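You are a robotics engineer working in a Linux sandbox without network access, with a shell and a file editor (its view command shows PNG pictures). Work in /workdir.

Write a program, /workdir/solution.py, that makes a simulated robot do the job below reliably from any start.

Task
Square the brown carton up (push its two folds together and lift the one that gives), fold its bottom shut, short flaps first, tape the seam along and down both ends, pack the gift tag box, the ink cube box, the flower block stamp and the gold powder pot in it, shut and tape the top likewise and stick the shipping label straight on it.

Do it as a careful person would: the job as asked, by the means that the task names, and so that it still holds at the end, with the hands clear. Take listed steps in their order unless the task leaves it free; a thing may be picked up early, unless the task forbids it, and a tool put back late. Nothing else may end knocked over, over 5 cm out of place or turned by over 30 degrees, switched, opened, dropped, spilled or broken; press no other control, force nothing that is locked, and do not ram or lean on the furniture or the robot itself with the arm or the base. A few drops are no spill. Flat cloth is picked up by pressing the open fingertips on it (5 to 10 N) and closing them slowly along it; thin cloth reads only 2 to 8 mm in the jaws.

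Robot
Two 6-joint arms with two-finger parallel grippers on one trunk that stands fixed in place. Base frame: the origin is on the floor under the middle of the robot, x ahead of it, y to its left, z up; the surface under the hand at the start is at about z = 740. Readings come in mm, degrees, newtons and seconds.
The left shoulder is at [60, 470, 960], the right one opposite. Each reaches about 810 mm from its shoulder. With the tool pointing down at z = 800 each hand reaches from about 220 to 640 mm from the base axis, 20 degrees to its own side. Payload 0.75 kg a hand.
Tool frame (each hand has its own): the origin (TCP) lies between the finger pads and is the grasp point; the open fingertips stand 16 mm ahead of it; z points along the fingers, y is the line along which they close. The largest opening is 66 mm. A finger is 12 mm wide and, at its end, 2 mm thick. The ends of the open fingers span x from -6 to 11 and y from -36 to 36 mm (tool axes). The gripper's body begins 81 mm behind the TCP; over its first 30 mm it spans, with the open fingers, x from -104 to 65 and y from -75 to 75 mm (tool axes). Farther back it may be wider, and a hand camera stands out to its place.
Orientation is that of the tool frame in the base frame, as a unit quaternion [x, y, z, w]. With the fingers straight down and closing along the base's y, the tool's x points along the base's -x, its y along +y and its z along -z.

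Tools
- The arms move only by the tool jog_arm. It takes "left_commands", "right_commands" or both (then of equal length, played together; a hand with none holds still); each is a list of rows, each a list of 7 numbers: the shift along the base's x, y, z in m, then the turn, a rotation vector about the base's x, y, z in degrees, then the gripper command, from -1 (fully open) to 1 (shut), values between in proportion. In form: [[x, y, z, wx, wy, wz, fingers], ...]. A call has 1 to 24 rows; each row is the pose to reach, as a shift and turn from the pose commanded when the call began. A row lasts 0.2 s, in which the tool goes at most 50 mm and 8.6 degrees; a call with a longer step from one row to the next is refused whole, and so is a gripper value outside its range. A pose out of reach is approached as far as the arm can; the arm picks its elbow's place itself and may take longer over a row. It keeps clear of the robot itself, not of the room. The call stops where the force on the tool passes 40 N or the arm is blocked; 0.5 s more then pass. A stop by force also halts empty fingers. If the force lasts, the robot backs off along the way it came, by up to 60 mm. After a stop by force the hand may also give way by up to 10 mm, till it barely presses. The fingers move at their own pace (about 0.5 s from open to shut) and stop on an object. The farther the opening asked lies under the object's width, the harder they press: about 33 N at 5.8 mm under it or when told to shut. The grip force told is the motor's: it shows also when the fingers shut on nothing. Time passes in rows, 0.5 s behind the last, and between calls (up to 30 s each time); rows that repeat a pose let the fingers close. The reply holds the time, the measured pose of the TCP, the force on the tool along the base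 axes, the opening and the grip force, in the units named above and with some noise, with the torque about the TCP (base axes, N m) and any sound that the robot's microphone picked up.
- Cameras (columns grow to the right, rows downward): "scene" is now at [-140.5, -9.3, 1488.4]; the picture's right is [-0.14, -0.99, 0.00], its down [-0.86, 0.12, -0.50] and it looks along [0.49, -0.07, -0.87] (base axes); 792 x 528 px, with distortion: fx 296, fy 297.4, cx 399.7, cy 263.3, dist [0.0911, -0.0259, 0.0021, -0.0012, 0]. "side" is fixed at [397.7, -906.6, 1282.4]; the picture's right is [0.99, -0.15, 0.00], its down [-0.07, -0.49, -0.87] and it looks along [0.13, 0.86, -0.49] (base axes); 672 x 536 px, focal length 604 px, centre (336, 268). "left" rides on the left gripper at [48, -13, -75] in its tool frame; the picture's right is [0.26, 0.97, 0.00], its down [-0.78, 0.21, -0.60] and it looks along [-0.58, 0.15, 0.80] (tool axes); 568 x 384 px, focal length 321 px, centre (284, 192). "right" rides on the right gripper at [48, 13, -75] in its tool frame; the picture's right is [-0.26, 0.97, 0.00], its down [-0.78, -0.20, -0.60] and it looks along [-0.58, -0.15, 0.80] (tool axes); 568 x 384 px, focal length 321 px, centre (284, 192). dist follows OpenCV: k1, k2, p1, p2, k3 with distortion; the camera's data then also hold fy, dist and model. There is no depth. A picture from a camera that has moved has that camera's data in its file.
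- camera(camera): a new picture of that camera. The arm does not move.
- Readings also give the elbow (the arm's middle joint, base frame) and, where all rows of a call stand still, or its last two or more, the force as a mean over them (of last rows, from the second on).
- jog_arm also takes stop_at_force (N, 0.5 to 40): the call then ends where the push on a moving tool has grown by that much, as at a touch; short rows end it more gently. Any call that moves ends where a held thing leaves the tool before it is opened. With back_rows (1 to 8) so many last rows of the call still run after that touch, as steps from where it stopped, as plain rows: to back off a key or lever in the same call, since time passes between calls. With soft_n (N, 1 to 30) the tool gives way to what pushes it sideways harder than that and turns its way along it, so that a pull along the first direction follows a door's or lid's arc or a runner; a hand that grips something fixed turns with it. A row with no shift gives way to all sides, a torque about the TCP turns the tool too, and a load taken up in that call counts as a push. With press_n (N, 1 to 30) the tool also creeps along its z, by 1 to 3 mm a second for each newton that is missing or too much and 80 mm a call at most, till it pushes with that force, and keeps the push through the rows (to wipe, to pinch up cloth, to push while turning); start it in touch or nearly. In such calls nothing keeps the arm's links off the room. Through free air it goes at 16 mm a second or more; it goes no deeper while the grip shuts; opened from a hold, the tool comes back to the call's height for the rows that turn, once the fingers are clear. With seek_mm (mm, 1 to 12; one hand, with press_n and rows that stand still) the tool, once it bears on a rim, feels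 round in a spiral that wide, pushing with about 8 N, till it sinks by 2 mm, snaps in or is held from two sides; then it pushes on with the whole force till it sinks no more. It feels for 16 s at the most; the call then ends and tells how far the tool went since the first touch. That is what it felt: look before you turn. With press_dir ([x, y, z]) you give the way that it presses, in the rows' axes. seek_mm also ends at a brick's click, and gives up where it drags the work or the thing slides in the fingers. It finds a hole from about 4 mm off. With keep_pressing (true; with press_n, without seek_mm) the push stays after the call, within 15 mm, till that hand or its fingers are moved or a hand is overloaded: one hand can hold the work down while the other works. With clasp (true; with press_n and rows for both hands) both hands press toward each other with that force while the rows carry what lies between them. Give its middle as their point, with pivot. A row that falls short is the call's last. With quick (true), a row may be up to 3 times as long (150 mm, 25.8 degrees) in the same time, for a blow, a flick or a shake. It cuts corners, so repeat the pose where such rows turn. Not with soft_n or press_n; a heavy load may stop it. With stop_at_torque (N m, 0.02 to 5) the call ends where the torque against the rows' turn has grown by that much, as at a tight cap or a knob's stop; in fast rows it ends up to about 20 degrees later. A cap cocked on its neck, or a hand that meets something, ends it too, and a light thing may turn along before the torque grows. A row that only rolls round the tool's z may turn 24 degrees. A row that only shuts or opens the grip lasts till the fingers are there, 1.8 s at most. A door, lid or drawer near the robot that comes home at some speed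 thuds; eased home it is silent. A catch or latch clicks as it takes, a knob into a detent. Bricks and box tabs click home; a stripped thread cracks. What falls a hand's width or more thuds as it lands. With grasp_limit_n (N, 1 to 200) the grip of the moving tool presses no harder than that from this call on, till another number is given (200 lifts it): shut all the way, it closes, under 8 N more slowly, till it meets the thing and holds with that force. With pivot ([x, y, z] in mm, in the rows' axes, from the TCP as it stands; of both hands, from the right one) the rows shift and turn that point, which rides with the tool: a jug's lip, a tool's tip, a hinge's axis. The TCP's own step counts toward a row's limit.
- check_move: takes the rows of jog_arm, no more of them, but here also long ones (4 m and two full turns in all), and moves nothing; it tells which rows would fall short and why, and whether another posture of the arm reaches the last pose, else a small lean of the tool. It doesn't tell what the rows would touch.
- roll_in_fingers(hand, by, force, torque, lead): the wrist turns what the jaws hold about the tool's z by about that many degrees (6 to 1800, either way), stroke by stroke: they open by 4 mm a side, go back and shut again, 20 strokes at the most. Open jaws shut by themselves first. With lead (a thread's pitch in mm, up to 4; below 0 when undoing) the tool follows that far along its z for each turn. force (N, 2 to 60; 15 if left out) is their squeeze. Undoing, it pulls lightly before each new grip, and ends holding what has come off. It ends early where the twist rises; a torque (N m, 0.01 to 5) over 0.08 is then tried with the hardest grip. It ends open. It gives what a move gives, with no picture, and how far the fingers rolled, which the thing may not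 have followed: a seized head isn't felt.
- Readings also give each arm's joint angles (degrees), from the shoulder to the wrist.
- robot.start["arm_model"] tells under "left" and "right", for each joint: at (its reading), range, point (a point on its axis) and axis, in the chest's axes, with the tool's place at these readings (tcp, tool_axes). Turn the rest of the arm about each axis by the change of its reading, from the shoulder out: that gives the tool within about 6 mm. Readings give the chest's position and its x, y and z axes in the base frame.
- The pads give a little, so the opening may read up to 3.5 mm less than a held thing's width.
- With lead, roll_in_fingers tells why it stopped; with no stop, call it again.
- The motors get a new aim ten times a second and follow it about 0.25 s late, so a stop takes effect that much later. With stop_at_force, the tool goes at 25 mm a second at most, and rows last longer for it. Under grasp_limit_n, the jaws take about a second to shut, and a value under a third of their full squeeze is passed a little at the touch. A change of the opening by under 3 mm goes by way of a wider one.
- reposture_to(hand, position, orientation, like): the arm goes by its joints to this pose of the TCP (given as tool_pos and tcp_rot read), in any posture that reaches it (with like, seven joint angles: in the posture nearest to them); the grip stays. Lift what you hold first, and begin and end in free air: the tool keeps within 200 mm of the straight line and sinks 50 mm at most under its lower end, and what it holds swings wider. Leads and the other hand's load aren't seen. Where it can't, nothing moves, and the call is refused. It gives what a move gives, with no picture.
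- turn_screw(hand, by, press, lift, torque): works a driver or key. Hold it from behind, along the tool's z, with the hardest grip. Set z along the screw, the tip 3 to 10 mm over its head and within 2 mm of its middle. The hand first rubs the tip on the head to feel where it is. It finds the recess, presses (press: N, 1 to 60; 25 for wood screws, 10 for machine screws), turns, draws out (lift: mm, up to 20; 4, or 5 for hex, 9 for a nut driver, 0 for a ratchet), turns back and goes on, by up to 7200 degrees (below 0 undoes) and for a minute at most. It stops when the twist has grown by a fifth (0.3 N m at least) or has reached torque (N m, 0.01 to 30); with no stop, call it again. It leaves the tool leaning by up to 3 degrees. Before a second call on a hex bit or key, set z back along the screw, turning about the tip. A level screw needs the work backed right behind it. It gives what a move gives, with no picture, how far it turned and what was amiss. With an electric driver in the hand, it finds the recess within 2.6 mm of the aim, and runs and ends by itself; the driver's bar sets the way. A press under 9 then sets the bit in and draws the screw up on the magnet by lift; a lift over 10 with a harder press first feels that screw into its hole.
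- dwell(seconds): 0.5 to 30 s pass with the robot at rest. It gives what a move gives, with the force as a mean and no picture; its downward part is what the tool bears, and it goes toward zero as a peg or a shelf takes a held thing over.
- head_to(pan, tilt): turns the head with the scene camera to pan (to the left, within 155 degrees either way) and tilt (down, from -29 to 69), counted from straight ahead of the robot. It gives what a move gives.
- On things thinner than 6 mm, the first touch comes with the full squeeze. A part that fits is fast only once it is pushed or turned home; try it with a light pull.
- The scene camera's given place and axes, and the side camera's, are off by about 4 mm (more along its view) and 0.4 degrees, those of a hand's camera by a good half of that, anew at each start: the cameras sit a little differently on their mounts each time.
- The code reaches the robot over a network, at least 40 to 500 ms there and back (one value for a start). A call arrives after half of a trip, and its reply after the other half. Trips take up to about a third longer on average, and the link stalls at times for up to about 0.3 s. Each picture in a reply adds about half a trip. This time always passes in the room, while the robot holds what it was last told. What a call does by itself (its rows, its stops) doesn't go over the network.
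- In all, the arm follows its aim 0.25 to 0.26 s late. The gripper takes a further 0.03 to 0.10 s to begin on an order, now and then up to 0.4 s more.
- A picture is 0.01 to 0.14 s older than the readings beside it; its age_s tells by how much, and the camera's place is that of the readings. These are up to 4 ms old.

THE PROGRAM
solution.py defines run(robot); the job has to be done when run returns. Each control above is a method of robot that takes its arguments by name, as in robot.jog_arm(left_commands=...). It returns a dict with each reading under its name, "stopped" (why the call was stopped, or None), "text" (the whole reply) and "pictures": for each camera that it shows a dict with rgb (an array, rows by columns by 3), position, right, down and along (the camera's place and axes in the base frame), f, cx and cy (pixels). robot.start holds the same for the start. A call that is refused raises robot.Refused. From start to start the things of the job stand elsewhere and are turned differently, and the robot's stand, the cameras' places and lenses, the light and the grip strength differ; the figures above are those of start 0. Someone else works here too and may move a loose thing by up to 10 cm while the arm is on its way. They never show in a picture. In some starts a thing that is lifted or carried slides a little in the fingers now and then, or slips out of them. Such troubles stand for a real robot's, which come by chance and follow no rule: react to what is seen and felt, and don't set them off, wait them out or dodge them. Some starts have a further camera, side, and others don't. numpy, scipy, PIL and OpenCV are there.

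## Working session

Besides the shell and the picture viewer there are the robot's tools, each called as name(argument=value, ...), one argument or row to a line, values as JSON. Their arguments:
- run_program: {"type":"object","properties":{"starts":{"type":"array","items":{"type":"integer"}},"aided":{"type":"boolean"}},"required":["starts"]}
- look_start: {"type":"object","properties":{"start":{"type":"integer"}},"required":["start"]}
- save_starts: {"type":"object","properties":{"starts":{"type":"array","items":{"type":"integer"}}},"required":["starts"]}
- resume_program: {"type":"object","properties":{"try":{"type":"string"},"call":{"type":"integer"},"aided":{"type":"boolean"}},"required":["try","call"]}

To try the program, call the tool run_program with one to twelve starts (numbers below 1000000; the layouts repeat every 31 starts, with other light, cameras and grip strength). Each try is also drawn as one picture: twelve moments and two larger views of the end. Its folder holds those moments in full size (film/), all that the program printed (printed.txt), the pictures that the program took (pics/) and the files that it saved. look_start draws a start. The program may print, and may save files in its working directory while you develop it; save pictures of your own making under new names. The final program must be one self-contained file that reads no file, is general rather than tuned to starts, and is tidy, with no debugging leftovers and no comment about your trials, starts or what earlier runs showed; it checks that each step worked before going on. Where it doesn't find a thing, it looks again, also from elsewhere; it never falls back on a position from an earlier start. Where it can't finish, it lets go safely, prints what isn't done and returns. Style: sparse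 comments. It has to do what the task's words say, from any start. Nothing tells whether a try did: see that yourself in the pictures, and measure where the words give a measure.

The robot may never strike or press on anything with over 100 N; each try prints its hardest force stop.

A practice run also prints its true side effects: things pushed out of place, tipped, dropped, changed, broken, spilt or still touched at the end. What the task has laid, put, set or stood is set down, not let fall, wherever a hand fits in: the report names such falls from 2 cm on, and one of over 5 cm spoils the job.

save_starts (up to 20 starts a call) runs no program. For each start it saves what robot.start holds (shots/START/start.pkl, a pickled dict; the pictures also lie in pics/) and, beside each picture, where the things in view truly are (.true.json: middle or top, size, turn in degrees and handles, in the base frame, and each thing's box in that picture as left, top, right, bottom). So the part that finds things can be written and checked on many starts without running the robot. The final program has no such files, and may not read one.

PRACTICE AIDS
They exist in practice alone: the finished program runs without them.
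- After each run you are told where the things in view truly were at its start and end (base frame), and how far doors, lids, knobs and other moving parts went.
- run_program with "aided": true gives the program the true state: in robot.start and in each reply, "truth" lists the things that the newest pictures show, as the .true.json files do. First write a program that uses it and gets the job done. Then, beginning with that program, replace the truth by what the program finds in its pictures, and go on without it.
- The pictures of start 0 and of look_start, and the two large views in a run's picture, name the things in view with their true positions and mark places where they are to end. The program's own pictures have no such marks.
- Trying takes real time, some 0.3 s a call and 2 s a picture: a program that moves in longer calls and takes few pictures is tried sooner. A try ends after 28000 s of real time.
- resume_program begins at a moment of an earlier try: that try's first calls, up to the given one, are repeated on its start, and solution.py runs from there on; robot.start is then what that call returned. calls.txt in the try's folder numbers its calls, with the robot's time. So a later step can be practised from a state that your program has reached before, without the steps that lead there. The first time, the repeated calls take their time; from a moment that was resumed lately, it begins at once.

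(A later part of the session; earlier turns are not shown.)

View /workdir/v/a.png

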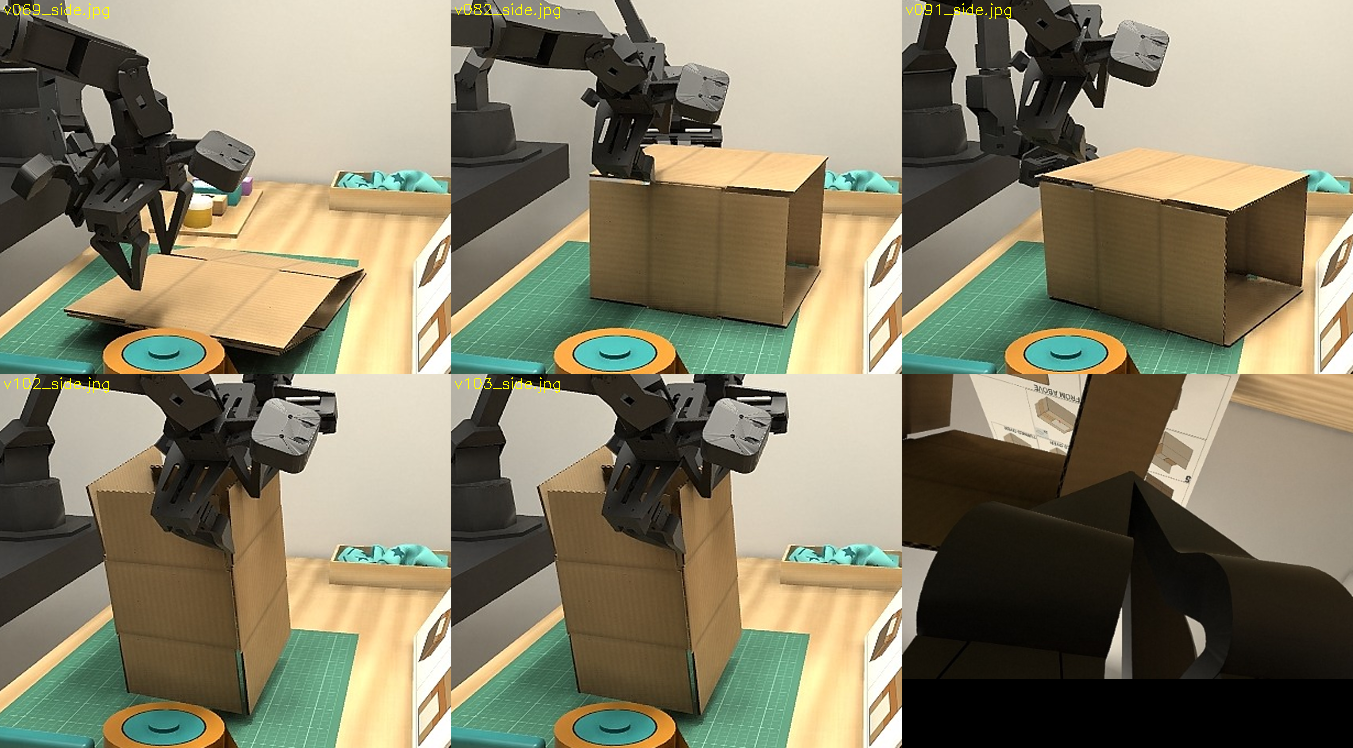

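```bash
cd /workdir && ls && wc -l src/*.py && cat build.py && cat dev/full.py && cat logs.sh last.sh
```

```text
build.py
dev
last.sh
logs.sh
mont.py
pics
runs
shots
solution.py
src
start0
v
  425 src/a_core.py
  299 src/b_view.py
  228 src/c_space.py
  156 src/d_match.py
   60 src/e_carton.py
  268 src/f_things.py
  187 src/g_square.py
  121 src/h_close.py
  166 src/i_tape.py
  142 src/j_pack.py
   81 src/k_label.py
   18 src/z_run.py
 2151 total
import sys,glob,json,os
# build.py final | exp [run ckpt]   env: LAST, SIDE
src=''.join(open(f).read() for f in sorted(glob.glob('/workdir/src/*.py')))
if sys.argv[1]=='final': out=src.rstrip()+'\n'
else:
    res=None
    if len(sys.argv)>2:
        d=glob.glob(f'/workdir/runs/{sys.argv[2]}*')[0]; res=open(f'{d}/ck_{sys.argv[3]}.json').read(); j=json.loads(res)
        print('try',d.split('/')[-1],'call',j['calls'],'t',j['t'],[l.strip() for l in open(d+'/calls.txt') if l.split()[0]==str(j['calls'])])
    exp=open(f'/workdir/dev/{sys.argv[1]}.py').read()
    if sys.argv[1]!='full': exp=open('/workdir/dev/full.py').read()+exp
    exp=exp.replace('%FIRST%','0').replace('%LAST%',os.environ.get('LAST','99')).replace('%SIDE%',os.environ.get('SIDE','1'))
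    out=src+f'RESUME={res!r}\n'+open('/workdir/dev/devtools.py').read()+exp
    out+='''
_run=run
def run(robot):
    try: _run(robot)
    except Exception as e:
        log('CRASH',repr(e),[f'{f.name}:{f.lineno}' for f in traceback.extract_tb(e.__traceback__)][1:])
'''
compile(out,'s','exec'); open('/workdir/solution.py','w').write(out)
FIRST,LAST=%FIRST%,%LAST%
def state(rig):
    """belief against truth"""
    box=rig.things.get('carton'); T=DEV.truth
    if isinstance(box,Flat):
        t=T.get('brown carton'); th=[T[n]['now'] for n in ('left wall','right wall') if n in T]
        return f"flat {box.pose.p[:2]} y{box.pose.yaw:.0f} a{box.angle:.0f} true {t and (t['centre'],t['yaw'])} {th}"
    if box is None: return ''
    out=f"box {box.pose.p[:2].round()} y{box.pose.yaw:.0f} {[int(box.flaps[n,1]) for n in (LEFT,RIGHT,FRONT,BACK)]}"
    if sum('flap' in k or 'wall' in k for k in T)>=3:
        B=truebox(); M=B.R.T@box.pose.R; flip=np.round(M)
        if abs(abs(np.linalg.det(flip))-1)<.1:
            fl=[]
            for n in (LEFT,RIGHT,FRONT,BACK):
                m=flip@vec(*n,1); k=f"{NAMES.get((round(m[0]),round(m[1])))} {'bottom' if m[2]>0 else 'top'} flap"; fl.append(int(T[k]['now']) if k in T else '?')
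            th=[T[n]['now'] for n in ('left wall','right wall') if n in T]
            out+=f" err {box.pose.p-B.p} {turn_of(box.pose.R@(B.R@flip).T).round()} true {fl} th{round(th[0]) if th else '?'}"
        else: out+=f' LOST {B.p} {turn_of(B.R)}'
    return out
def caller():
    f=sys._getframe(2); return f'{f.f_code.co_name}:{f.f_lineno}'
import sys
_track=track; _fit=Carton.fit
def _dfit(self,*a):
    r=_fit(self,*a); DEV.q=f'q{r[1]:.2f} n{r[2]:.0f}'; return r
Carton.fit=_dfit
def track(rig,*a,**k):
    before=rig.things['carton'].pose
    try: return _track(rig,*a,**k)
    finally:
        T=DEV.truth
        if SIDEPICS: side(rig); DEV.truth={**DEV.truth,**T}
        log(caller(),DEV.q,f"d{before.apart(rig.things['carton'].pose)[0]:.0f}",state(rig))
_ffind=Flat.find
def _dffind(self,views,*a):
    ok=_ffind(self,views,*a); 
    if DEV.rig.things.get('carton') is self:
        T=DEV.truth
        if SIDEPICS: side(DEV.rig); DEV.truth={**DEV.truth,**T}
        log(caller(),ok,self.fits,state(DEV.rig))
    return ok
Flat.find=_dffind
_tfind=Thing.find
def _dtfind(self,views,*a):
    before=self.pose; ok=_tfind(self,views,*a); t=DEV.truth.get({'tape gun':'teal tape gun'}.get(self.name,self.name))
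    if before is not None or not ok:
        log(caller(),self.name,ok,self.pose and (self.pose(93.5,17.5,0) if isinstance(self,Gun) else self.pose.p)[:2],self.pose and round(self.pose.yaw),before and f'd{before.apart(self.pose)[0]:.0f}','true',t and (t['centre'],t['yaw']))
    return ok
Thing.find=_dtfind
_choose=choose
def choose(options,rate,purpose):
    c=_choose(options,rate,purpose); r=min(rate(c))
    if r<0.8: log('choose',purpose,round(r,1))
    return c
SIDEPICS=%SIDE%
def run(robot):
    S=restore(robot); rig=DEV.rig=S['rig'] if S else Rig(robot); first=S['next'] if S else 0
    for i in range(first,min(LAST+1,len(STEPS))):
        name,step=STEPS[i]
        try: step(rig)
        except Failed as e:
            log('FAILED',name,e,[f'{f.name}:{f.lineno}' for f in traceback.extract_tb(e.__traceback__)][1:],er(rig,'left'),er(rig,'right')); side(rig); rig.look('scene'); log(state(rig)); return
        log('DONE',i,name,'real',round(time.time()-_T0)); json.dump({'calls':DEV.calls,'t':DEV.t,'state':enc({'rig':rig,'next':i+1})},open(f'ck_{i}.json','w'))
#!/bin/bash
# logs.sh run [tail]
for D in /workdir/runs/$1*; do echo "== ${D##*/}"; tail -${2:-99} $D/log.txt | cut -c1-${W:-230}; tail -3 $D/printed.txt 2>/dev/null; done
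#!/bin/bash
# last.sh [cols scale crop] : log and side montage of newest run
D=$(ls -d /workdir/runs/* | tail -1); echo $D $(date +%T); cut -c1-${W:-260} $D/log.txt; tail -4 $D/printed.txt 2>/dev/null
rm -f /workdir/v/a.png; F=$(ls $D/v*_${CAM:-side}.jpg 2>/dev/null); [ -n "$F" ] && python3 /workdir/mont.py /workdir/v/a.png ${1:-4} ${2:-0.8} $3 $F
```

```bash
cd /workdir && cat src/a_core.py
```

```text
import copy

import cv2
import numpy as np
from scipy.spatial.distance import cdist
from scipy.spatial.transform import Rotation

TABLE = 740.0
HANDS = ("left", "right")
SIDE = {"left": -1, "right": 1}
OPEN, SHUT = -1.0, 1.0
EX, EY, EZ = np.eye(3)


class Failed(Exception):
    """A step could not be done."""


class Stopped(Failed):
    """The robot ended a move by itself."""


def require(ok, complaint):
    if not ok:
        raise Failed(complaint)


# ---------------------------------------------------------------- geometry

def vec(*v):
    return np.array(v, float)


def unit(v):
    return np.asarray(v, float) / np.linalg.norm(v)


def wrap(a, period=360.0):
    return (a + period / 2) % period - period / 2


def cos(a):
    return np.cos(np.radians(a))


def sin(a):
    return np.sin(np.radians(a))


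def heading(v):
    return np.degrees(np.arctan2(v[1], v[0]))


def rx(a):
    c, s = cos(a), sin(a)
    return np.array([[1, 0, 0], [0, c, -s], [0, s, c]])


def ry(a):
    c, s = cos(a), sin(a)
    return np.array([[c, 0, s], [0, 1, 0], [-s, 0, c]])


def rz(a):
    c, s = cos(a), sin(a)
    return np.array([[c, -s, 0], [s, c, 0], [0, 0, 1]])


def turn(v):
    return cv2.Rodrigues(np.radians(np.asarray(v, float)))[0]


def turn_of(R):
    return Rotation.from_matrix(R).as_rotvec(degrees=True)


def frame(z, y):
    """Tool axes with the fingers along z, closing as nearly as possible along y."""
    z = unit(z)
    y = unit(np.asarray(y, float) - z * np.dot(y, z))
    return np.column_stack([np.cross(y, z), y, z])


FLANGE = np.array([[0, 0, 1.0], [0, 1, 0], [-1, 0, 0]])


def aim(yaw, pitch=90.0, roll=0.0):
    """Tool axes that point towards yaw and down by pitch; at roll 0 the jaws close level."""
    return rz(yaw) @ ry(pitch) @ rx(roll) @ FLANGE


class Pose:
    """A rigid frame."""

    def __init__(self, p, R):
        self.p, self.R = np.asarray(p, float), np.asarray(R, float)

    def __call__(self, *local):
        return np.asarray(local[0] if len(local) == 1 else local, float) @ self.R.T + self.p

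    def __matmul__(self, other):
        return Pose(self(other.p), self.R @ other.R)

    def __add__(self, shift):
        return Pose(self.p + shift, self.R)

    def __sub__(self, shift):
        return Pose(self.p - shift, self.R)

    def inv(self):
        return Pose(-self.p @ self.R, self.R.T)

    def local(self, P):
        return (np.asarray(P, float) - self.p) @ self.R

    def ahead(self, d):
        return Pose(self.p + self.R[:, 2] * d, self.R)

    def turned(self, R, about):
        return Pose(about + R @ (self.p - about), R @ self.R)

    def towards(self, other, t):
        return Pose(self.p + (other.p - self.p) * t, turn(turn_of(other.R @ self.R.T) * t) @ self.R)

    def apart(self, other):
        return np.linalg.norm(other.p - self.p), np.linalg.norm(turn_of(other.R @ self.R.T))

    @property
    def yaw(self):
        return heading(self.R[:, 0])


def gauss_newton(residual, x, steps=6, robust=None, h=1e-3):
    """Least squares; robust gives a Cauchy scale per residual. Returns x, residuals, covariance."""
    x = np.array(x, float)
    for step in range(steps):
        e = residual(x)
        J = np.stack([(residual(x + d * h) - e) / h for d in np.eye(len(x))], 1)
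        w = np.ones(len(e)) if robust is None else 1 / (1 + (e / (robust * (3 if step < steps // 3 else 1))) ** 2)
        H = J.T @ (J * w[:, None]) + 1e-9 * np.eye(len(x))
        x -= np.linalg.solve(H, J.T @ (w * e))
    return x, residual(x), np.linalg.inv(H)


# ---------------------------------------------------------------- arms

SHOULDER = {"left": vec(60, 470, 960), "right": vec(60, -470, 960)}
UPPER_ARM, FOREARM, HAND = vec(59.55, 0, 300), 300.0, 200.0
Q_LOW, Q_HIGH = vec(-175, -104, 18, -175, -105, -175), vec(175, 70, 178, 175, 126, 175)
SAG = vec(0, 0.16, 0.09, 0.2, 0.4, 0.5)
FLEX = vec(0, 0, 0.02, 0.2, 0.1, 0.1)
FRICTION = vec(0.13, 0.52, 0.5, 0.2, 0.22, 0.3)
LOAD_FRICTION = vec(0, 0.076, 0, 0, 0, 0)
COMPLIANCE = vec(0.34, 0.2, 0.14, 0.7, 0.4, 0.6)
TIP = vec(2.5, 0, 16)
NOTHING = np.zeros(3)


def chain(hand, q):
    """The tool's pose, the joints' axes and a point on each axis."""
    s, base = SIDE[hand], SHOULDER[hand]
    R0 = rz(s * q[0])
    elbow = base + R0 @ ry(q[1]) @ UPPER_ARM
    R2 = R0 @ ry(q[1] + q[2] - 90)
    wrist = elbow + R2[:, 0] * FOREARM
    R3 = R2 @ rx(s * q[3])
    R4 = R3 @ ry(q[4])
    axes = np.array([s * EZ, R0[:, 1], R0[:, 1], s * R2[:, 0], R3[:, 1], s * R4[:, 0]])
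    points = np.array([base, base, elbow, wrist, wrist, wrist])
    return Pose(wrist + R4[:, 0] * HAND, R4 @ rx(s * q[5]) @ FLANGE), axes, points


def forward(hand, q):
    return chain(hand, q)[0]


def postures(hand, pose):
    """Both joint solutions for a pose (wrist bent down, bent up); none if it is too far."""
    s = SIDE[hand]
    w = pose.p - pose.R[:, 2] * HAND - SHOULDER[hand]
    upper, offset = np.linalg.norm(UPPER_ARM), np.degrees(np.arctan2(UPPER_ARM[0], UPPER_ARM[2]))
    c = (w @ w - upper ** 2 - FOREARM ** 2) / (2 * upper * FOREARM)
    if abs(c) > 1:
        return []
    bend = np.degrees(np.arccos(c))
    q1 = heading([w[2], np.hypot(w[0], w[1])]) - heading([upper + FOREARM * c, FOREARM * sin(bend)]) - offset
    q2 = bend + offset
    M = (rz(heading(w)) @ ry(q1 + q2 - 90)).T @ pose.R @ FLANGE.T
    q3, q5 = heading([-M[2, 0], M[1, 0]]), heading([M[0, 2], M[0, 1]])
    q4 = np.degrees(np.arccos(np.clip(M[0, 0], -1, 1)))
    return [vec(s * heading(w), q1, q2, s * wrap(q3 + k), q4 * (-1 if k else 1), s * wrap(q5 + k)) for k in (0, 180)]


def room(q):
    """Degrees left to the nearest joint limit."""
    return min((q - Q_LOW).min(), (Q_HIGH - q).min())


def inverse(hand, pose, near=None):
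    found = postures(hand, pose)
    if near is None:
        found = found[:1]
    if not found:
        return None
    q = found[0] if near is None else min(found, key=lambda q: np.abs(q - near).sum())
    return q if room(q) > 0 else None


def weight_torque(hand, q, load=None):
    """Gravity's torque on each joint; load is (kg, point in the tool frame)."""
    tool, axes, points = chain(hand, q)
    base, elbow, wrist = points[0], points[2], points[3]
    masses = [(0.8, (base + 2 * elbow) / 3, 2), (0.4, 0.6 * elbow + 0.4 * wrist, 3),
              (0.4, 0.2 * elbow + 0.8 * wrist, 4), (0.9, tool(0, 0, -110), 6), (0.15, tool(-80, 0, -100), 6)]
    if load:
        masses.append((load[0], tool(load[1]), 6))
    torque = np.zeros(6)
    for kg, place, joints in masses:
        d = place - points[:joints]
        torque[:joints] += kg * 0.00981 * (d[:, 0] * axes[:joints, 1] - d[:, 1] * axes[:joints, 0])
    return torque


class Arm:
    """One arm's calibration, and the commands that make up for its sag and friction."""

    def __init__(self, hand, reading):
        self.hand = hand
        self.offset = np.zeros(6)
        self.mount = Pose(np.zeros(3), np.eye(3))
        self.load = self.cargo = self.held = self.hold = None
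        self.grip, self.push, self.contact = OPEN, NOTHING, TIP
        self.way = np.zeros(6)
        self.trim = np.zeros(6)
        self.update(reading)
        self.command = self.read
        self.goal = self.q

    def update(self, reading):
        h = self.hand
        self.read = Pose(reading[h + "_tool_pos"], Rotation.from_quat(reading[h + "_tcp_rot"]).as_matrix())
        coarse = np.array(reading[h + "_joint angles"], float)[[0, 1, 3, 4, 5, 6]]
        self.q_read = coarse
        self.width = reading[h + "_gripper_width"]
        self.force = np.array(reading[h + "_contact_force"], float)

    @property
    def q(self):
        return self.q_read + self.offset + FLEX * weight_torque(self.hand, self.q_read, self.load)

    @property
    def pose(self):
        """Where the tool truly is."""
        fine = forward(self.hand, self.q_read).inv() @ self.read
        return forward(self.hand, self.q) @ fine

    @property
    def tip(self):
        return self.pose(TIP)

    @property
    def target(self):
        """Where the tool was last meant to go."""
        return forward(self.hand, self.goal)

    def motor_angles(self, q, way, push=NOTHING):
        g = weight_torque(self.hand, q, self.load)
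        tool, axes, points = chain(self.hand, q)
        effort = (axes * np.cross(tool(self.contact) - points, push)).sum(1) / 1000
        return (q - self.offset - (SAG + FLEX) * g + way * (FRICTION + LOAD_FRICTION * np.abs(g))
                + COMPLIANCE * effort + self.trim)

    def halted(self):
        """After a stop the robot commands the pose that keeps the arm where it is."""
        self.goal, self.way, self.trim, self.push = self.q, np.zeros(6), np.zeros(6), NOTHING
        self.command = forward(self.hand, self.motor_angles(self.q, self.way))

    def plan(self, track):
        """The command poses and friction directions for a run of (true joint angles, grip, push)."""
        way, before, out = self.way, self.goal, []
        for q, _, push in track:
            way = np.clip(way + (q - before) / 0.08, -1, 1)
            out.append((forward(self.hand, self.motor_angles(q, way, push)), way))
            before = q
        return out


class Rig:
    """The robot in true coordinates."""

    def __init__(self, robot):
        self.robot = robot
        self.arms = {h: Arm(h, robot.start) for h in HANDS}
        self.head = Pose(np.zeros(3), np.eye(3))
        self.mat = None
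        self.things, self.tints = {}, {}

    def __getitem__(self, hand):
        return self.arms[hand]

    def call(self, name, **args):
        reply = getattr(self.robot, name)(**args)
        if "left_tool_pos" in reply:
            for arm in self.arms.values():
                arm.update(reply)
        return reply

    def look(self, name):
        view = View(self.call("camera", camera=name)["pictures"][name], self.tints.get(name))
        view.name, self.tints[name] = name, view.tint
        if name == "scene":
            view.pose = view.pose @ self.head
        else:
            arm = self[name]
            view.on_tool = arm.read.inv() @ view.pose
            view.pose = arm.pose @ view.on_tool @ arm.mount
        return view

    def move(self, *stops, speed=25.0, spin=6.0, hold=1, **options):
        """Straight moves through stops, each {hand: pose or (pose, grip, push)}; mm and degrees a row."""
        hands = [h for h in HANDS if any(h in stop for stop in stops)]
        tracks = {h: [(self[h].goal, self[h].grip, self[h].push)] for h in hands}
        for stop in stops:
            legs, rows = {}, 1
            for h in hands:
                q, grip, push = tracks[h][-1]
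                given = stop[h] if isinstance(stop.get(h), tuple) else (stop.get(h),)
                pose, new_grip, new_push = (given + (None, None))[:3]
                if new_push is None:
                    new_push = push if pose is None else NOTHING
                start = forward(h, q)
                legs[h] = (start, pose or start, grip if new_grip is None else new_grip, push, new_push)
                far, angle = start.apart(legs[h][1])
                rows = max(rows, far / speed, angle / spin, np.linalg.norm(new_push - push) / 6)
            rows = int(np.ceil(rows - 1e-3))
            for h, (start, end, grip, push, new_push) in legs.items():
                for t in np.arange(1, rows + 1) / rows:
                    q = self.solve(h, start.towards(end, t), tracks[h][-1][0])
                    tracks[h].append((q, grip, push + (new_push - push) * t))
        self.play({h: track[1:] for h, track in tracks.items()}, hold, **options)

    @staticmethod
    def solve(hand, pose, near):
        q = inverse(hand, pose, near)
        require(q is not None, f"the {hand} arm does not reach {np.round(pose.p)}")
        return q

    def play(self, tracks, hold, **options):
        """Sends rows of (true joint angles, grip, push)."""
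        plans = {h: self[h].plan(track) for h, track in tracks.items()}
        rows, before = [], {h: self[h].command for h in tracks}
        for i in range(len(next(iter(tracks.values())))):
            steps = [before[h].apart(plans[h][i][0]) for h in tracks]
            parts = int(max(max(far / 49, angle / 8.4) for far, angle in steps)) + 1
            for t in np.arange(1, parts + 1) / parts:
                rows.append({h: (before[h].towards(plans[h][i][0], t), plans[h][i][1], *tracks[h][i]) for h in tracks})
            before = {h: plans[h][i][0] for h in tracks}
        rows += rows[-1:] * hold
        while rows:
            count = 0
            while count < min(24, len(rows)) and all(self[h].command.apart(rows[count][h][0])[1] < 170 for h in tracks):
                count += 1
            batch, rows = rows[:count], rows[count:]
            commands = {}
            for h in tracks:
                origin = self[h].command
                commands[h + "_commands"] = [
                    [*map(float, (row[h][0].p - origin.p) / 1000), *map(float, turn_of(row[h][0].R @ origin.R.T)),
                     float(row[h][3])] for row in batch]
            reply = self.call("jog_arm", **commands, **options)
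            for h in tracks:
                arm = self[h]
                arm.command, arm.way, arm.goal, arm.grip, arm.push = batch[-1][h]
            if reply["stopped"]:
                for arm in self.arms.values():
                    arm.halted()
                raise Stopped(f"a move was stopped: {reply['stopped']}")

    def go(self, hand, *poses, grip=None, push=None, **options):
        self.move(*[{hand: (pose, grip, push)} for pose in poses], **options)

    def jaws(self, hand, grip, rows=3, **options):
        self.move({hand: (None, grip)}, hold=rows, **options)

    def settle(self, *hands, within=2.0, tries=2):
        """In free air, takes out what is left between where the hands are and where they should be."""
        for _ in range(tries):
            off = [h for h in hands if self[h].pose.apart(self[h].target)[0] > within]
            if not off:
                break
            for h in off:
                arm = self[h]
                error = arm.goal - arm.q
                back = (error * arm.way < 0) & (np.abs(error) > 0.15)
                arm.trim = np.clip(arm.trim + 0.7 * error, -2.5, 2.5)
                arm.way = np.where(back, 0.7 * np.sign(error), arm.way)
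            self.play({h: [(self[h].goal, self[h].grip, NOTHING)] for h in off}, 1)

    def swing(self, hand, pose, near=None):
        """Goes by the joints, in free air."""
        arm = self[hand]
        q = self.solve(hand, pose, near)
        arm.trim, arm.push = np.zeros(6), NOTHING
        way = np.clip(q - arm.q, -1, 1)
        motors = arm.motor_angles(q, way)
        command = forward(hand, motors)
        reply = self.call("reposture_to", hand=hand, position=list(map(float, command.p)),
                          orientation=list(map(float, Rotation.from_matrix(command.R).as_quat())),
                          like=list(map(float, np.insert(motors, 2, 0))))
        arm.command, arm.goal, arm.way = command, q, way
        if reply["stopped"]:
            arm.halted()
            raise Stopped(f"a move was stopped: {reply['stopped']}")


def opening(mm):
    """The gripper command for an opening."""
    return float(np.clip(1 - mm / 33.0, -1, 1))


def tip_at(p, R, finger=0):
    """The tool pose that has the middle of the fingertips at p, or the tip of one open finger."""
    return Pose(vec(*p) - R @ (TIP + EY * 34 * finger), R)
```

```bash
cd /workdir && cat src/g_square.py src/c_space.py
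```

```text
# ---------------------------------------------------------------- squaring the carton

LYING = Pose((0, 0, WIDTH + CARD), rx(90))
ON_FLAPS, ON_END = TABLE + 46 + FLAP, TABLE + 47
BOX_HALF = (LENGTH + CARD, WIDTH + CARD)
LEFT, RIGHT, FRONT, BACK = (-1, 0), (1, 0), (0, -1), (0, 1)
LOCK_ANGLES = (-25, 15, 45, 70, 90, 108, 118)


def pin(deep, y, z):
    """The left hand's tips on the lowest flap, in the flat carton's frame."""
    return tip_at((55, y, z), aim(66, 42, 90)) if deep else tip_at((28, y, z), aim(75, 50, 90))


def on_fold(deep, angle, off=0.0):
    """The right hand with one finger against the fold that rises."""
    if not deep:
        return tip_at((105 + 147 * cos(angle) + off, -85, 3 + 150 * sin(angle)),
                      aim(180, np.interp(angle, (10, 45), (75, 62)), 90), -1)
    low = np.interp(angle, (45, 60, 75, 90), (2, 6, 12, 20))
    return tip_at((105 + 150 * cos(angle) + 3 * sin(angle) + off, -25, 150 * sin(angle) - low),
                  aim(180, np.interp(angle, (20, 90), (75, 45)), 90), -1)


def pinning(F, deep):
    return [F @ pin(deep, y, z) for y, z in ((-138, 50), (-138, 8), (-102 if deep else -112, 5))]


def lifting(F, deep, rest):
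    start = F @ on_fold(deep, rest, 12)
    return [start + EZ * 50, start] + [F @ on_fold(deep, a) for a in np.linspace(rest, 90 if deep else 45, 6)]


def on_lock(angle):
    """The left hand's tips on the short bottom flap, which keeps the carton square once it is folded in."""
    yaw, pitch = (np.interp(angle, LOCK_ANGLES, v) for v in ((25, 30, 40, 50, 60, 72, 78), (25, 22, 18, 15, 15, 15, 12)))
    return tip_at((-105 + 58 * sin(angle) - 3 * cos(angle), -42 - 58 * cos(angle) - 3 * sin(angle), 85), aim(yaw, pitch))


def locking(F):
    return [F @ on_lock(-25).ahead(-15)] + [F @ on_lock(a) for a in LOCK_ANGLES] + [F @ on_lock(118).ahead(-70)]


def raising(lying, upright, side, swerve=0):
    """The left hand's poses for gripping the upper long flap and standing the carton on its top flaps.

    The carton swerves on its way so that the wrist stays bent."""
    grip = Pose((-5, WIDTH + CARD / 2, 108), frame((1, 0, -1), (0, side, 0)))
    poses = [(lying @ grip).ahead(-60)]
    for t, z in ((0, 0), (0, 25), (0.25, 55), (0.5, 62), (0.75, 48), (1, 22), (1, 1)):
        pose = lying.towards(upright, t) + EZ * z
        poses.append((pose @ grip).turned(rz(swerve * sin(180 * t)), pose(grip.p)))
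    return poses


def squaring_ease(rig, F):
    yield (rig.mat.local(F(28, -140, 0))[0] + MAT[0] + 30) / 15
    for deep in (True, False):
        yield ease(rig, "left", pinning(F, deep), clear=8)
        yield ease(rig, "right", lifting(F, deep, 14 * deep), clear=6)
    yield ease(rig, "left", locking(F))
    yield max(ease(rig, "left", raising(F @ LYING, F @ LYING, side)[:3]) for side in (1, -1))


def slide(rig, flat):
    """Both hands press on the flat carton and slide it to where it can be squared."""
    feet = footprints(rig)

    def rate(F):
        yield (floor_gap(feet, F @ Flat.MIDDLE, Flat.HALF) + 5) / 20
        yield from squaring_ease(rig, F)

    goal = choose(spots(490, rig.mat.p[1] + 105, TABLE, (-90, -98, -82, -106, -74), 90, 12), rate, "to square the carton")
    start, end = flat.pose @ Flat.MIDDLE, goal @ Flat.MIDDLE
    count = int(max(np.divide(start.apart(end), (30, 10)))) + 1
    shifts = [vec(x, y, 0) for x in range(-60, 61, 10) for y in range(-60, 61, 10)]
    path = [start]
    for t in np.arange(1, count) / count:
        direct = start.towards(end, t)
        path.append(direct + max(shifts, key=lambda d: min(floor_gap(feet, direct + d, Flat.HALF), 12) - 0.15 * np.hypot(*d[:2])))
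    path.append(end)
    across = start.towards(end, 0.5).R.T @ EY * 140
    levels = [start + EZ * 55] + path + [end + EZ * 55]
    ways = {}
    for h in HANDS:
        options = [[tip_at(pose(-SIDE[h] * across + EZ * 6), aim(SIDE[h] * 50, pitch)) for pose in levels] for pitch in (70, 85, 55, 42)]
        ways[h] = choose(options, lambda poses: [ease(rig, h, poses)], "to slide the carton")
        travel(rig, h, *ways[h], grip=SHUT)
    if still_there(rig, flat):
        rig.move({h: ways[h][1] + EZ * 12 for h in HANDS})
        rig.move(*[{h: (ways[h][i], None, -EZ * 10) for h in HANDS} for i in range(1, len(levels) - 1)], speed=9)
        rig.move({h: ways[h][-2] + EZ * 4 for h in HANDS}, {h: ways[h][-1] for h in HANDS}, speed=15)
        flat.pose = goal
    park(rig, *HANDS)


def still_there(rig, flat):
    before = flat.pose
    return flat.find([rig.look(name) for name in ("scene", *HANDS)]) and before.apart(flat.pose)[0] < 15


def lift_fold(rig, flat, wedge):
    """Pins the lowest flap, pushes the folds together and lifts the one that gives.

    The first lift eases the creases so that the tips can get deeper; the second squares the carton."""
    F, deep = flat.pose, flat.angle > 8
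    rest = flat.angle if deep else 0
    travel(rig, "left", *pinning(F, deep), grip=SHUT)
    travel(rig, "right", *lifting(F, deep, rest), grip=OPEN)
    if not still_there(rig, flat):
        return False
    F, inward = flat.pose, -flat.pose.R[:, 0]
    if deep:
        rig.move({"left": F @ pin(True, -135, 12), "right": F @ on_fold(True, rest, 12)}, speed=15)
        rig.settle(*HANDS, within=1.5)
        rig.go("left", F @ pin(True, -102, 11), speed=10)
        rig.go("left", F @ pin(True, -102, 5), push=-EZ * 12, speed=4)
        rig.go("right", F @ on_fold(True, rest), push=inward * 6, speed=4)
        rig.move(*[{"right": (F @ on_fold(True, a), None, inward * (6 - a / 45))} for a in (30, 45, 60, 75, 90)], speed=12)
        rig.go("right", F @ on_fold(True, 90) - EZ * 16, push=inward * 3 - EZ * 10, speed=5)
        return True
    rig.move({"left": F @ pin(False, -140, 8), "right": F @ on_fold(False, 0, 14)}, speed=15)
    rig.go("left", F @ pin(False, -140, -1), push=-EZ * 5, speed=3)
    floor = rig["left"].tip[2] - TABLE
    rig.go("left", F @ pin(False, -135, floor + wedge), speed=3)
    rig.settle(*HANDS, within=0.8)
    rig.go("left", F @ pin(False, -112, floor + wedge), speed=6)
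    rig.go("left", F @ pin(False, -112, floor + 2.5), push=-EZ * 12, speed=4)
    rig.go("right", F @ on_fold(False, 0), push=inward * 6, speed=4)
    rig.go("right", *[F @ on_fold(False, a) for a in (10, 20, 30, 45)], push=inward * 6, speed=8)
    rig.go("right", *[F @ on_fold(False, *p) for p in ((25, -2), (14, 4), (14, 20))], F @ on_fold(False, 14, 20) + EZ * 50, speed=12)
    rig.go("left", F @ pin(False, -125, 10), F @ pin(False, -145, 50))
    flat.angle = 14
    return False


def lock(rig, flat):
    """While the right hand holds the carton square, the left one folds a short bottom flap in."""
    F = flat.pose
    box = rig.things["carton"] = Carton(F @ LYING)
    rig.go("left", F @ pin(True, -102, 20), F @ pin(True, -140, 55))
    travel(rig, "left", *locking(F), margin=15)
    F = track(rig).pose @ LYING.inv()
    rig.go("left", *[F @ on_lock(a) for a in LOCK_ANGLES], speed=10)
    held = rig["right"].target
    rig.go("right", held + EZ * 14, speed=4)
    rig.go("right", held + F.R @ vec(20, 0, 25), held + F.R @ vec(50, 0, 70), speed=10)
    rig.go("left", F @ on_lock(118).ahead(-25), speed=5)
    rig.go("left", F @ on_lock(118).ahead(-70), speed=15)
    box.flaps[LEFT, 1] = 75
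    track(rig, 24)


def square_carton(rig):
    flat = rig.things["carton"]
    for wedge in (6, 6, 7.5, 4.5, 6, 7.5, 4.5, 6):
        if min(squaring_ease(rig, flat.pose)) < 0.4:
            slide(rig, flat)
        elif lift_fold(rig, flat, wedge):
            return lock(rig, flat)
        seek(rig, "left", flat, rig.mat.p, 0)
    raise Failed("the carton did not open")


def stand_up(rig):
    """Stands the carton up with its bottom on top, and goes on holding it."""
    box, feet, arm = rig.things["carton"], footprints(rig), rig["left"]

    def rate(option):
        U, *style = option
        yield (floor_gap(feet, U, BOX_HALF) - 10) / 30
        yield ease(rig, "left", raising(box.pose, U, *style))
        yield from closing_ease(rig, U, 0)

    options = [(U, side, swerve) for U in spots(440, 60, ON_FLAPS, (-90, -80, -100), 100) for side in (1, -1) for swerve in (-20, -35, 20)]
    U, *style = choose(options, rate, "to stand the carton up")
    travel(rig, "left", *raising(box.pose, U, *style), grip=OPEN)
    poses = raising(track(rig).pose, U, *style)
    rig.go("left", *poses[:2], speed=15)
    rig.jaws("left", SHUT)
    arm.load = (0.1, EZ * 80)
    rig.go("left", *poses[2:-1], speed=20)
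    rig.go("left", poses[-1], speed=6)
    arm.load, box.pose = None, U
    track(rig, 12)


# ---------------------------------------------------------------- keeping clear

def block(pose, low, high):
    """A box given by two corners in a frame, as (frame of its middle, half sizes)."""
    low, high = vec(*low), vec(*high)
    return Pose(pose((low + high) / 2), pose.R), np.abs(high - low) / 2


WORLD = Pose(np.zeros(3), np.eye(3))


def hand_balls(hand, width, cargo):
    """Balls (x, y, z, radius) in the tool frame that cover the cargo, the fingers and then the hand's body."""
    balls = [] if cargo is None else list(cargo)
    for z in (13, 4, -8, -22, -38, -55, -72):
        radius = min(2.5 + (16 - z) * 0.16, 12)
        spread = min(6 + (16 - z) * 0.3, 27) - radius
        balls += [(1.5 + a * spread, b * (width / 2 + radius - 1), z, radius) for a in (-1, 1) for b in (-1, 1)]
    balls += [(x, y, -97, 16) for x in (-8, 10) for y in np.linspace(-61, 61, 7)]
    s = SIDE[hand]
    balls += [(52, 13 * s, -92, 15), (32, 13 * s, -100, 10), (-10, 0, -135, 29), (-5, 0, -168, 29), (0, 0, -200, 33),
              (-55, 0, -138, 17), (-88, -6, -126, 26), (-88, 6, -126, 26)]
    return np.array(balls, float)


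BODY = 22


def arm_balls(hand, q, local):
    tool, _, points = chain(hand, q)
    forearm = points[3] + np.linspace(0.12, 1, 9)[:, None] * (points[2] - points[3])
    return np.r_[tool(local[:, :3]), forearm], np.r_[local[:, 3], 38, 40, 38, np.full(6, 30.0)]


def obstacles(rig, without):
    """(name, frame, half sizes) of each block of the room and of the things."""
    return [(name, *part) for name, thing in rig.things.items() if name not in without
            for part in (thing if isinstance(thing, list) else thing.blocks())]


class Space:
    """What one arm has to keep clear of; its fingers and cargo may meet what is named in touching."""

    def __init__(self, rig, hand, without=(), touching=(), other=True, width=66, cargo=None):
        self.hand = hand
        self.local = hand_balls(hand, width, rig[hand].cargo if cargo is None else cargo)
        self.names, frames, halves = zip(*obstacles(rig, without))
        self.axes, self.middles = np.array([f.R for f in frames]), np.array([f.p @ f.R for f in frames])
        self.halves = np.array(halves)
        self.allowed = np.outer(np.isin(self.names, touching), np.arange(len(self.local) + 9) < len(self.local) - BODY)
        mate = rig[HANDS[hand == "left"]]
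        self.other = arm_balls(mate.hand, mate.q, hand_balls(mate.hand, mate.width, mate.cargo)) if other else None

    def gaps(self, q):
        """The distance to each block and to the other arm."""
        centres, radii = arm_balls(self.hand, q, self.local)
        out = np.abs(centres @ self.axes - self.middles[:, None]) - self.halves[:, None]
        gaps = np.linalg.norm(np.maximum(out, 0), axis=2) + np.minimum(out.max(2), 0) - radii
        gaps = np.where(self.allowed, 999, gaps).min(1)
        if self.other is None:
            return gaps
        return np.r_[gaps, (cdist(centres, self.other[0]) - radii[:, None] - self.other[1]).min()]

    def detour(self, q, other, rng):
        """Random joint angles near q: with the hand drawn back and up, or some joints on their way to other."""
        if rng.random() < 0.4:
            return q + ((other - q) * rng.random(6) + rng.normal(vec(0, -12, -8, 0, 0, 0), 14)) * rng.uniform(0.2, 1)
        pose = forward(self.hand, q)
        shift = (-pose.R[:, 2] * rng.uniform(0, 90) + EZ * rng.uniform(0, 90) + rng.normal(0, 20, 3)
                 + unit(SHOULDER[self.hand] - pose.p) * rng.uniform(0, 70))
        via = inverse(self.hand, pose + shift * rng.uniform(0.3, 1), q)
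        if via is not None and rng.random() < 0.4:
            via[3:] += (other - via)[3:] * rng.random(3)
        return via

    def route(self, start, goal, margin=25.0):
        """Joint angles to pass through; the margin shrinks near ends that are themselves close to something."""
        ends = [(q, self.gaps(q)) for q in (start, goal)]

        def free(a, b):
            way = joint_line(a, b, 14)
            for q in way[np.argsort(-np.arange(len(way)) * 0.618 % 1)]:
                need = np.min([g - 2 + 0.15 * np.abs((q - e) * LEVER).sum() for e, g in ends], axis=0)
                if (self.gaps(q) < np.minimum(need, margin)).any():
                    return False
            return True

        if free(start, goal):
            return [goal]
        rng = np.random.default_rng(0)
        trees = [[[start]], [[goal]]]
        for attempt in range(1500):
            if attempt % 300 == 299:
                margin = max(margin * 0.7, 8)
            side = int(len(trees[0]) > len(trees[1])) if rng.random() < 0.7 else rng.integers(2)
            path = trees[side][rng.integers(len(trees[side]))]
            via = self.detour(path[-1], (goal, start)[side], rng)
            if via is None or abs(via[4]) < 12 or room(via) < 3 or not free(path[-1], via):
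                continue
            trees[side].append(path + [via])
            for mate in sorted(trees[1 - side], key=lambda p: len(p) + rng.random())[:4] + trees[1 - side][-2:]:
                if free(via, mate[-1]):
                    whole = path + [via] + mate[::-1]
                    whole = whole[::-1] if side else whole
                    short = [start]
                    while len(whole) > 1:
                        whole = whole[next(i for i in range(len(whole) - 1, 0, -1)
                                           if i == 1 or free(whole[0], whole[i])):]
                        short.append(whole[0])
                    return short[1:]
        raise Failed(f"no free way for the {self.hand} arm")


LEVER = vec(7, 6, 5, 2, 3, 1)


def joint_line(a, b, step):
    """Joint angles from a to b; where the wrist passes through straight, the other joints wait."""
    corners = [a, b]
    if a[4] * b[4] < 0:
        middle = a + (b - a) * a[4] / (a[4] - b[4])
        corners[1:1] = [middle + np.eye(6)[4] * 11 * np.sign(end[4]) for end in (a, b)]
    out = []
    for a, b in zip(corners, corners[1:]):
        count = int(max(np.abs((b - a) * LEVER).sum() / step, np.abs(b - a).max() / 8)) + 1
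        out += [a + (b - a) * t for t in np.arange(1, count + 1) / count]
    return np.array(out)


def follow(hand, q, poses):
    """The joint angles along straight moves through poses, and the least room to limits and wrist flips."""
    track, least = [q], room(q)
    for a, b in zip(poses, poses[1:]):
        far, angle = a.apart(b)
        count = int(max(far / 20, angle / 8)) + 1
        for t in np.arange(1, count + 1) / count:
            q = inverse(hand, a.towards(b, t), track[-1])
            if q is None:
                return track, -1
            least = min(least, room(q), 35 - np.abs(q - track[-1]).max(), abs(q[4]) + 2)
            track.append(q)
    return track, least


def posture_for(rig, hand, poses):
    """The posture in which to begin a run of poses, or None; of the roomy ones, the nearest."""
    rated = [(follow(hand, q, poses)[1], q) for q in postures(hand, poses[0])]
    rated = [(min(least, 15) - np.abs(q - rig[hand].q).sum() / 50, q) for least, q in rated if least > 1]
    return max(rated, key=lambda r: r[0])[1] if rated else None


def travel(rig, hand, *poses, grip=None, margin=25.0):
    """Goes through free air to the first pose, in a posture that suits the poses after it."""
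    arm = rig[hand]
    goal = posture_for(rig, hand, poses)
    require(goal is not None, f"the {hand} arm does not reach {np.round(poses[0].p)}")
    grip = arm.grip if grip is None else grip
    route = [arm.goal] + Space(rig, hand, width=max(arm.width, 33 * (1 - grip))).route(arm.goal, goal, margin)
    arm.trim = np.zeros(6)
    rig.play({hand: [(q, grip, NOTHING) for a, b in zip(route, route[1:]) for q in joint_line(a, b, 55)]}, 1)
    if np.abs(arm.q - goal).max() > 20:
        rig.swing(hand, poses[0], goal)


def park(rig, *hands):
    for hand in hands:
        if rig[hand].target.apart(rest_pose(hand))[0] > 5:
            travel(rig, hand, rest_pose(hand))


# ---------------------------------------------------------------- choosing among ways

def ease(rig, hand, poses, load=None, strain=12.9, clear=12.0, without=("carton",), touching=("table",), **held):
    """How easily an arm runs through poses: 1 with room to spare, below 0 not at all."""
    best, space = -1, None
    for q in postures(hand, poses[0]):
        track, least = follow(hand, q, poses)
        if least > 1 and best < 1:
            space = space or Space(rig, hand, without, touching, False, **held)
            track = track[::2] + track[-1:]
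            gap = min(space.gaps(q).min() for q in track)
            torque = max(abs(weight_torque(hand, q, load)[1]) for q in track)
            best = max(best, min(least / 12, (gap + 3) / (clear + 3), (strain - torque) / 1.2))
    return best


def choose(options, rate, purpose):
    """The first option whose ratings all reach 1, else the one whose worst rating is best."""
    best, chosen = 0, None
    for option in options:
        least = 1
        for rating in rate(option):
            least = min(least, rating)
            if least <= best:
                break
        else:
            best, chosen = least, option
            if best == 1:
                break
    require(chosen is not None, f"there is no room {purpose}")
    return chosen


def spots(x, y, z, yaws, reach=130, step=20):
    """Level frames round a favourite place; the nearer ones and the first yaws come first."""
    offsets = np.arange(-(reach // step), reach // step + 1) * step
    ranked = sorted((np.hypot(a, b) + 2 * abs(yaw - yaws[0]), a, b, yaw) for a in offsets for b in offsets
                    for yaw in yaws if np.hypot(a, b) <= reach)
    return [Pose((x + a, y + b, z), rz(yaw)) for _, a, b, yaw in ranked]


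def footprints(rig, *without):
    """Points round the foot of all that stands on the table."""
    return np.concatenate([pose(rectangle(*half[:2], 0, 12)[:, 0])
                           for _, pose, half in obstacles(rig, ("table", "carton") + without)])


def floor_gap(points, pose, half):
    """How far a level rectangle keeps from the points."""
    out = np.abs(pose.local(points)[..., :2]) - half
    return (np.linalg.norm(np.maximum(out, 0), axis=-1) + np.minimum(out.max(-1), 0)).min(-1)


def overhang(rig, pose, half):
    """How far a level rectangle sticks out over the mat's near rim."""
    return -MAT[0] - rig.mat.local(pose(rectangle(*half, 0)[:, 0]))[:, 0].min()
```

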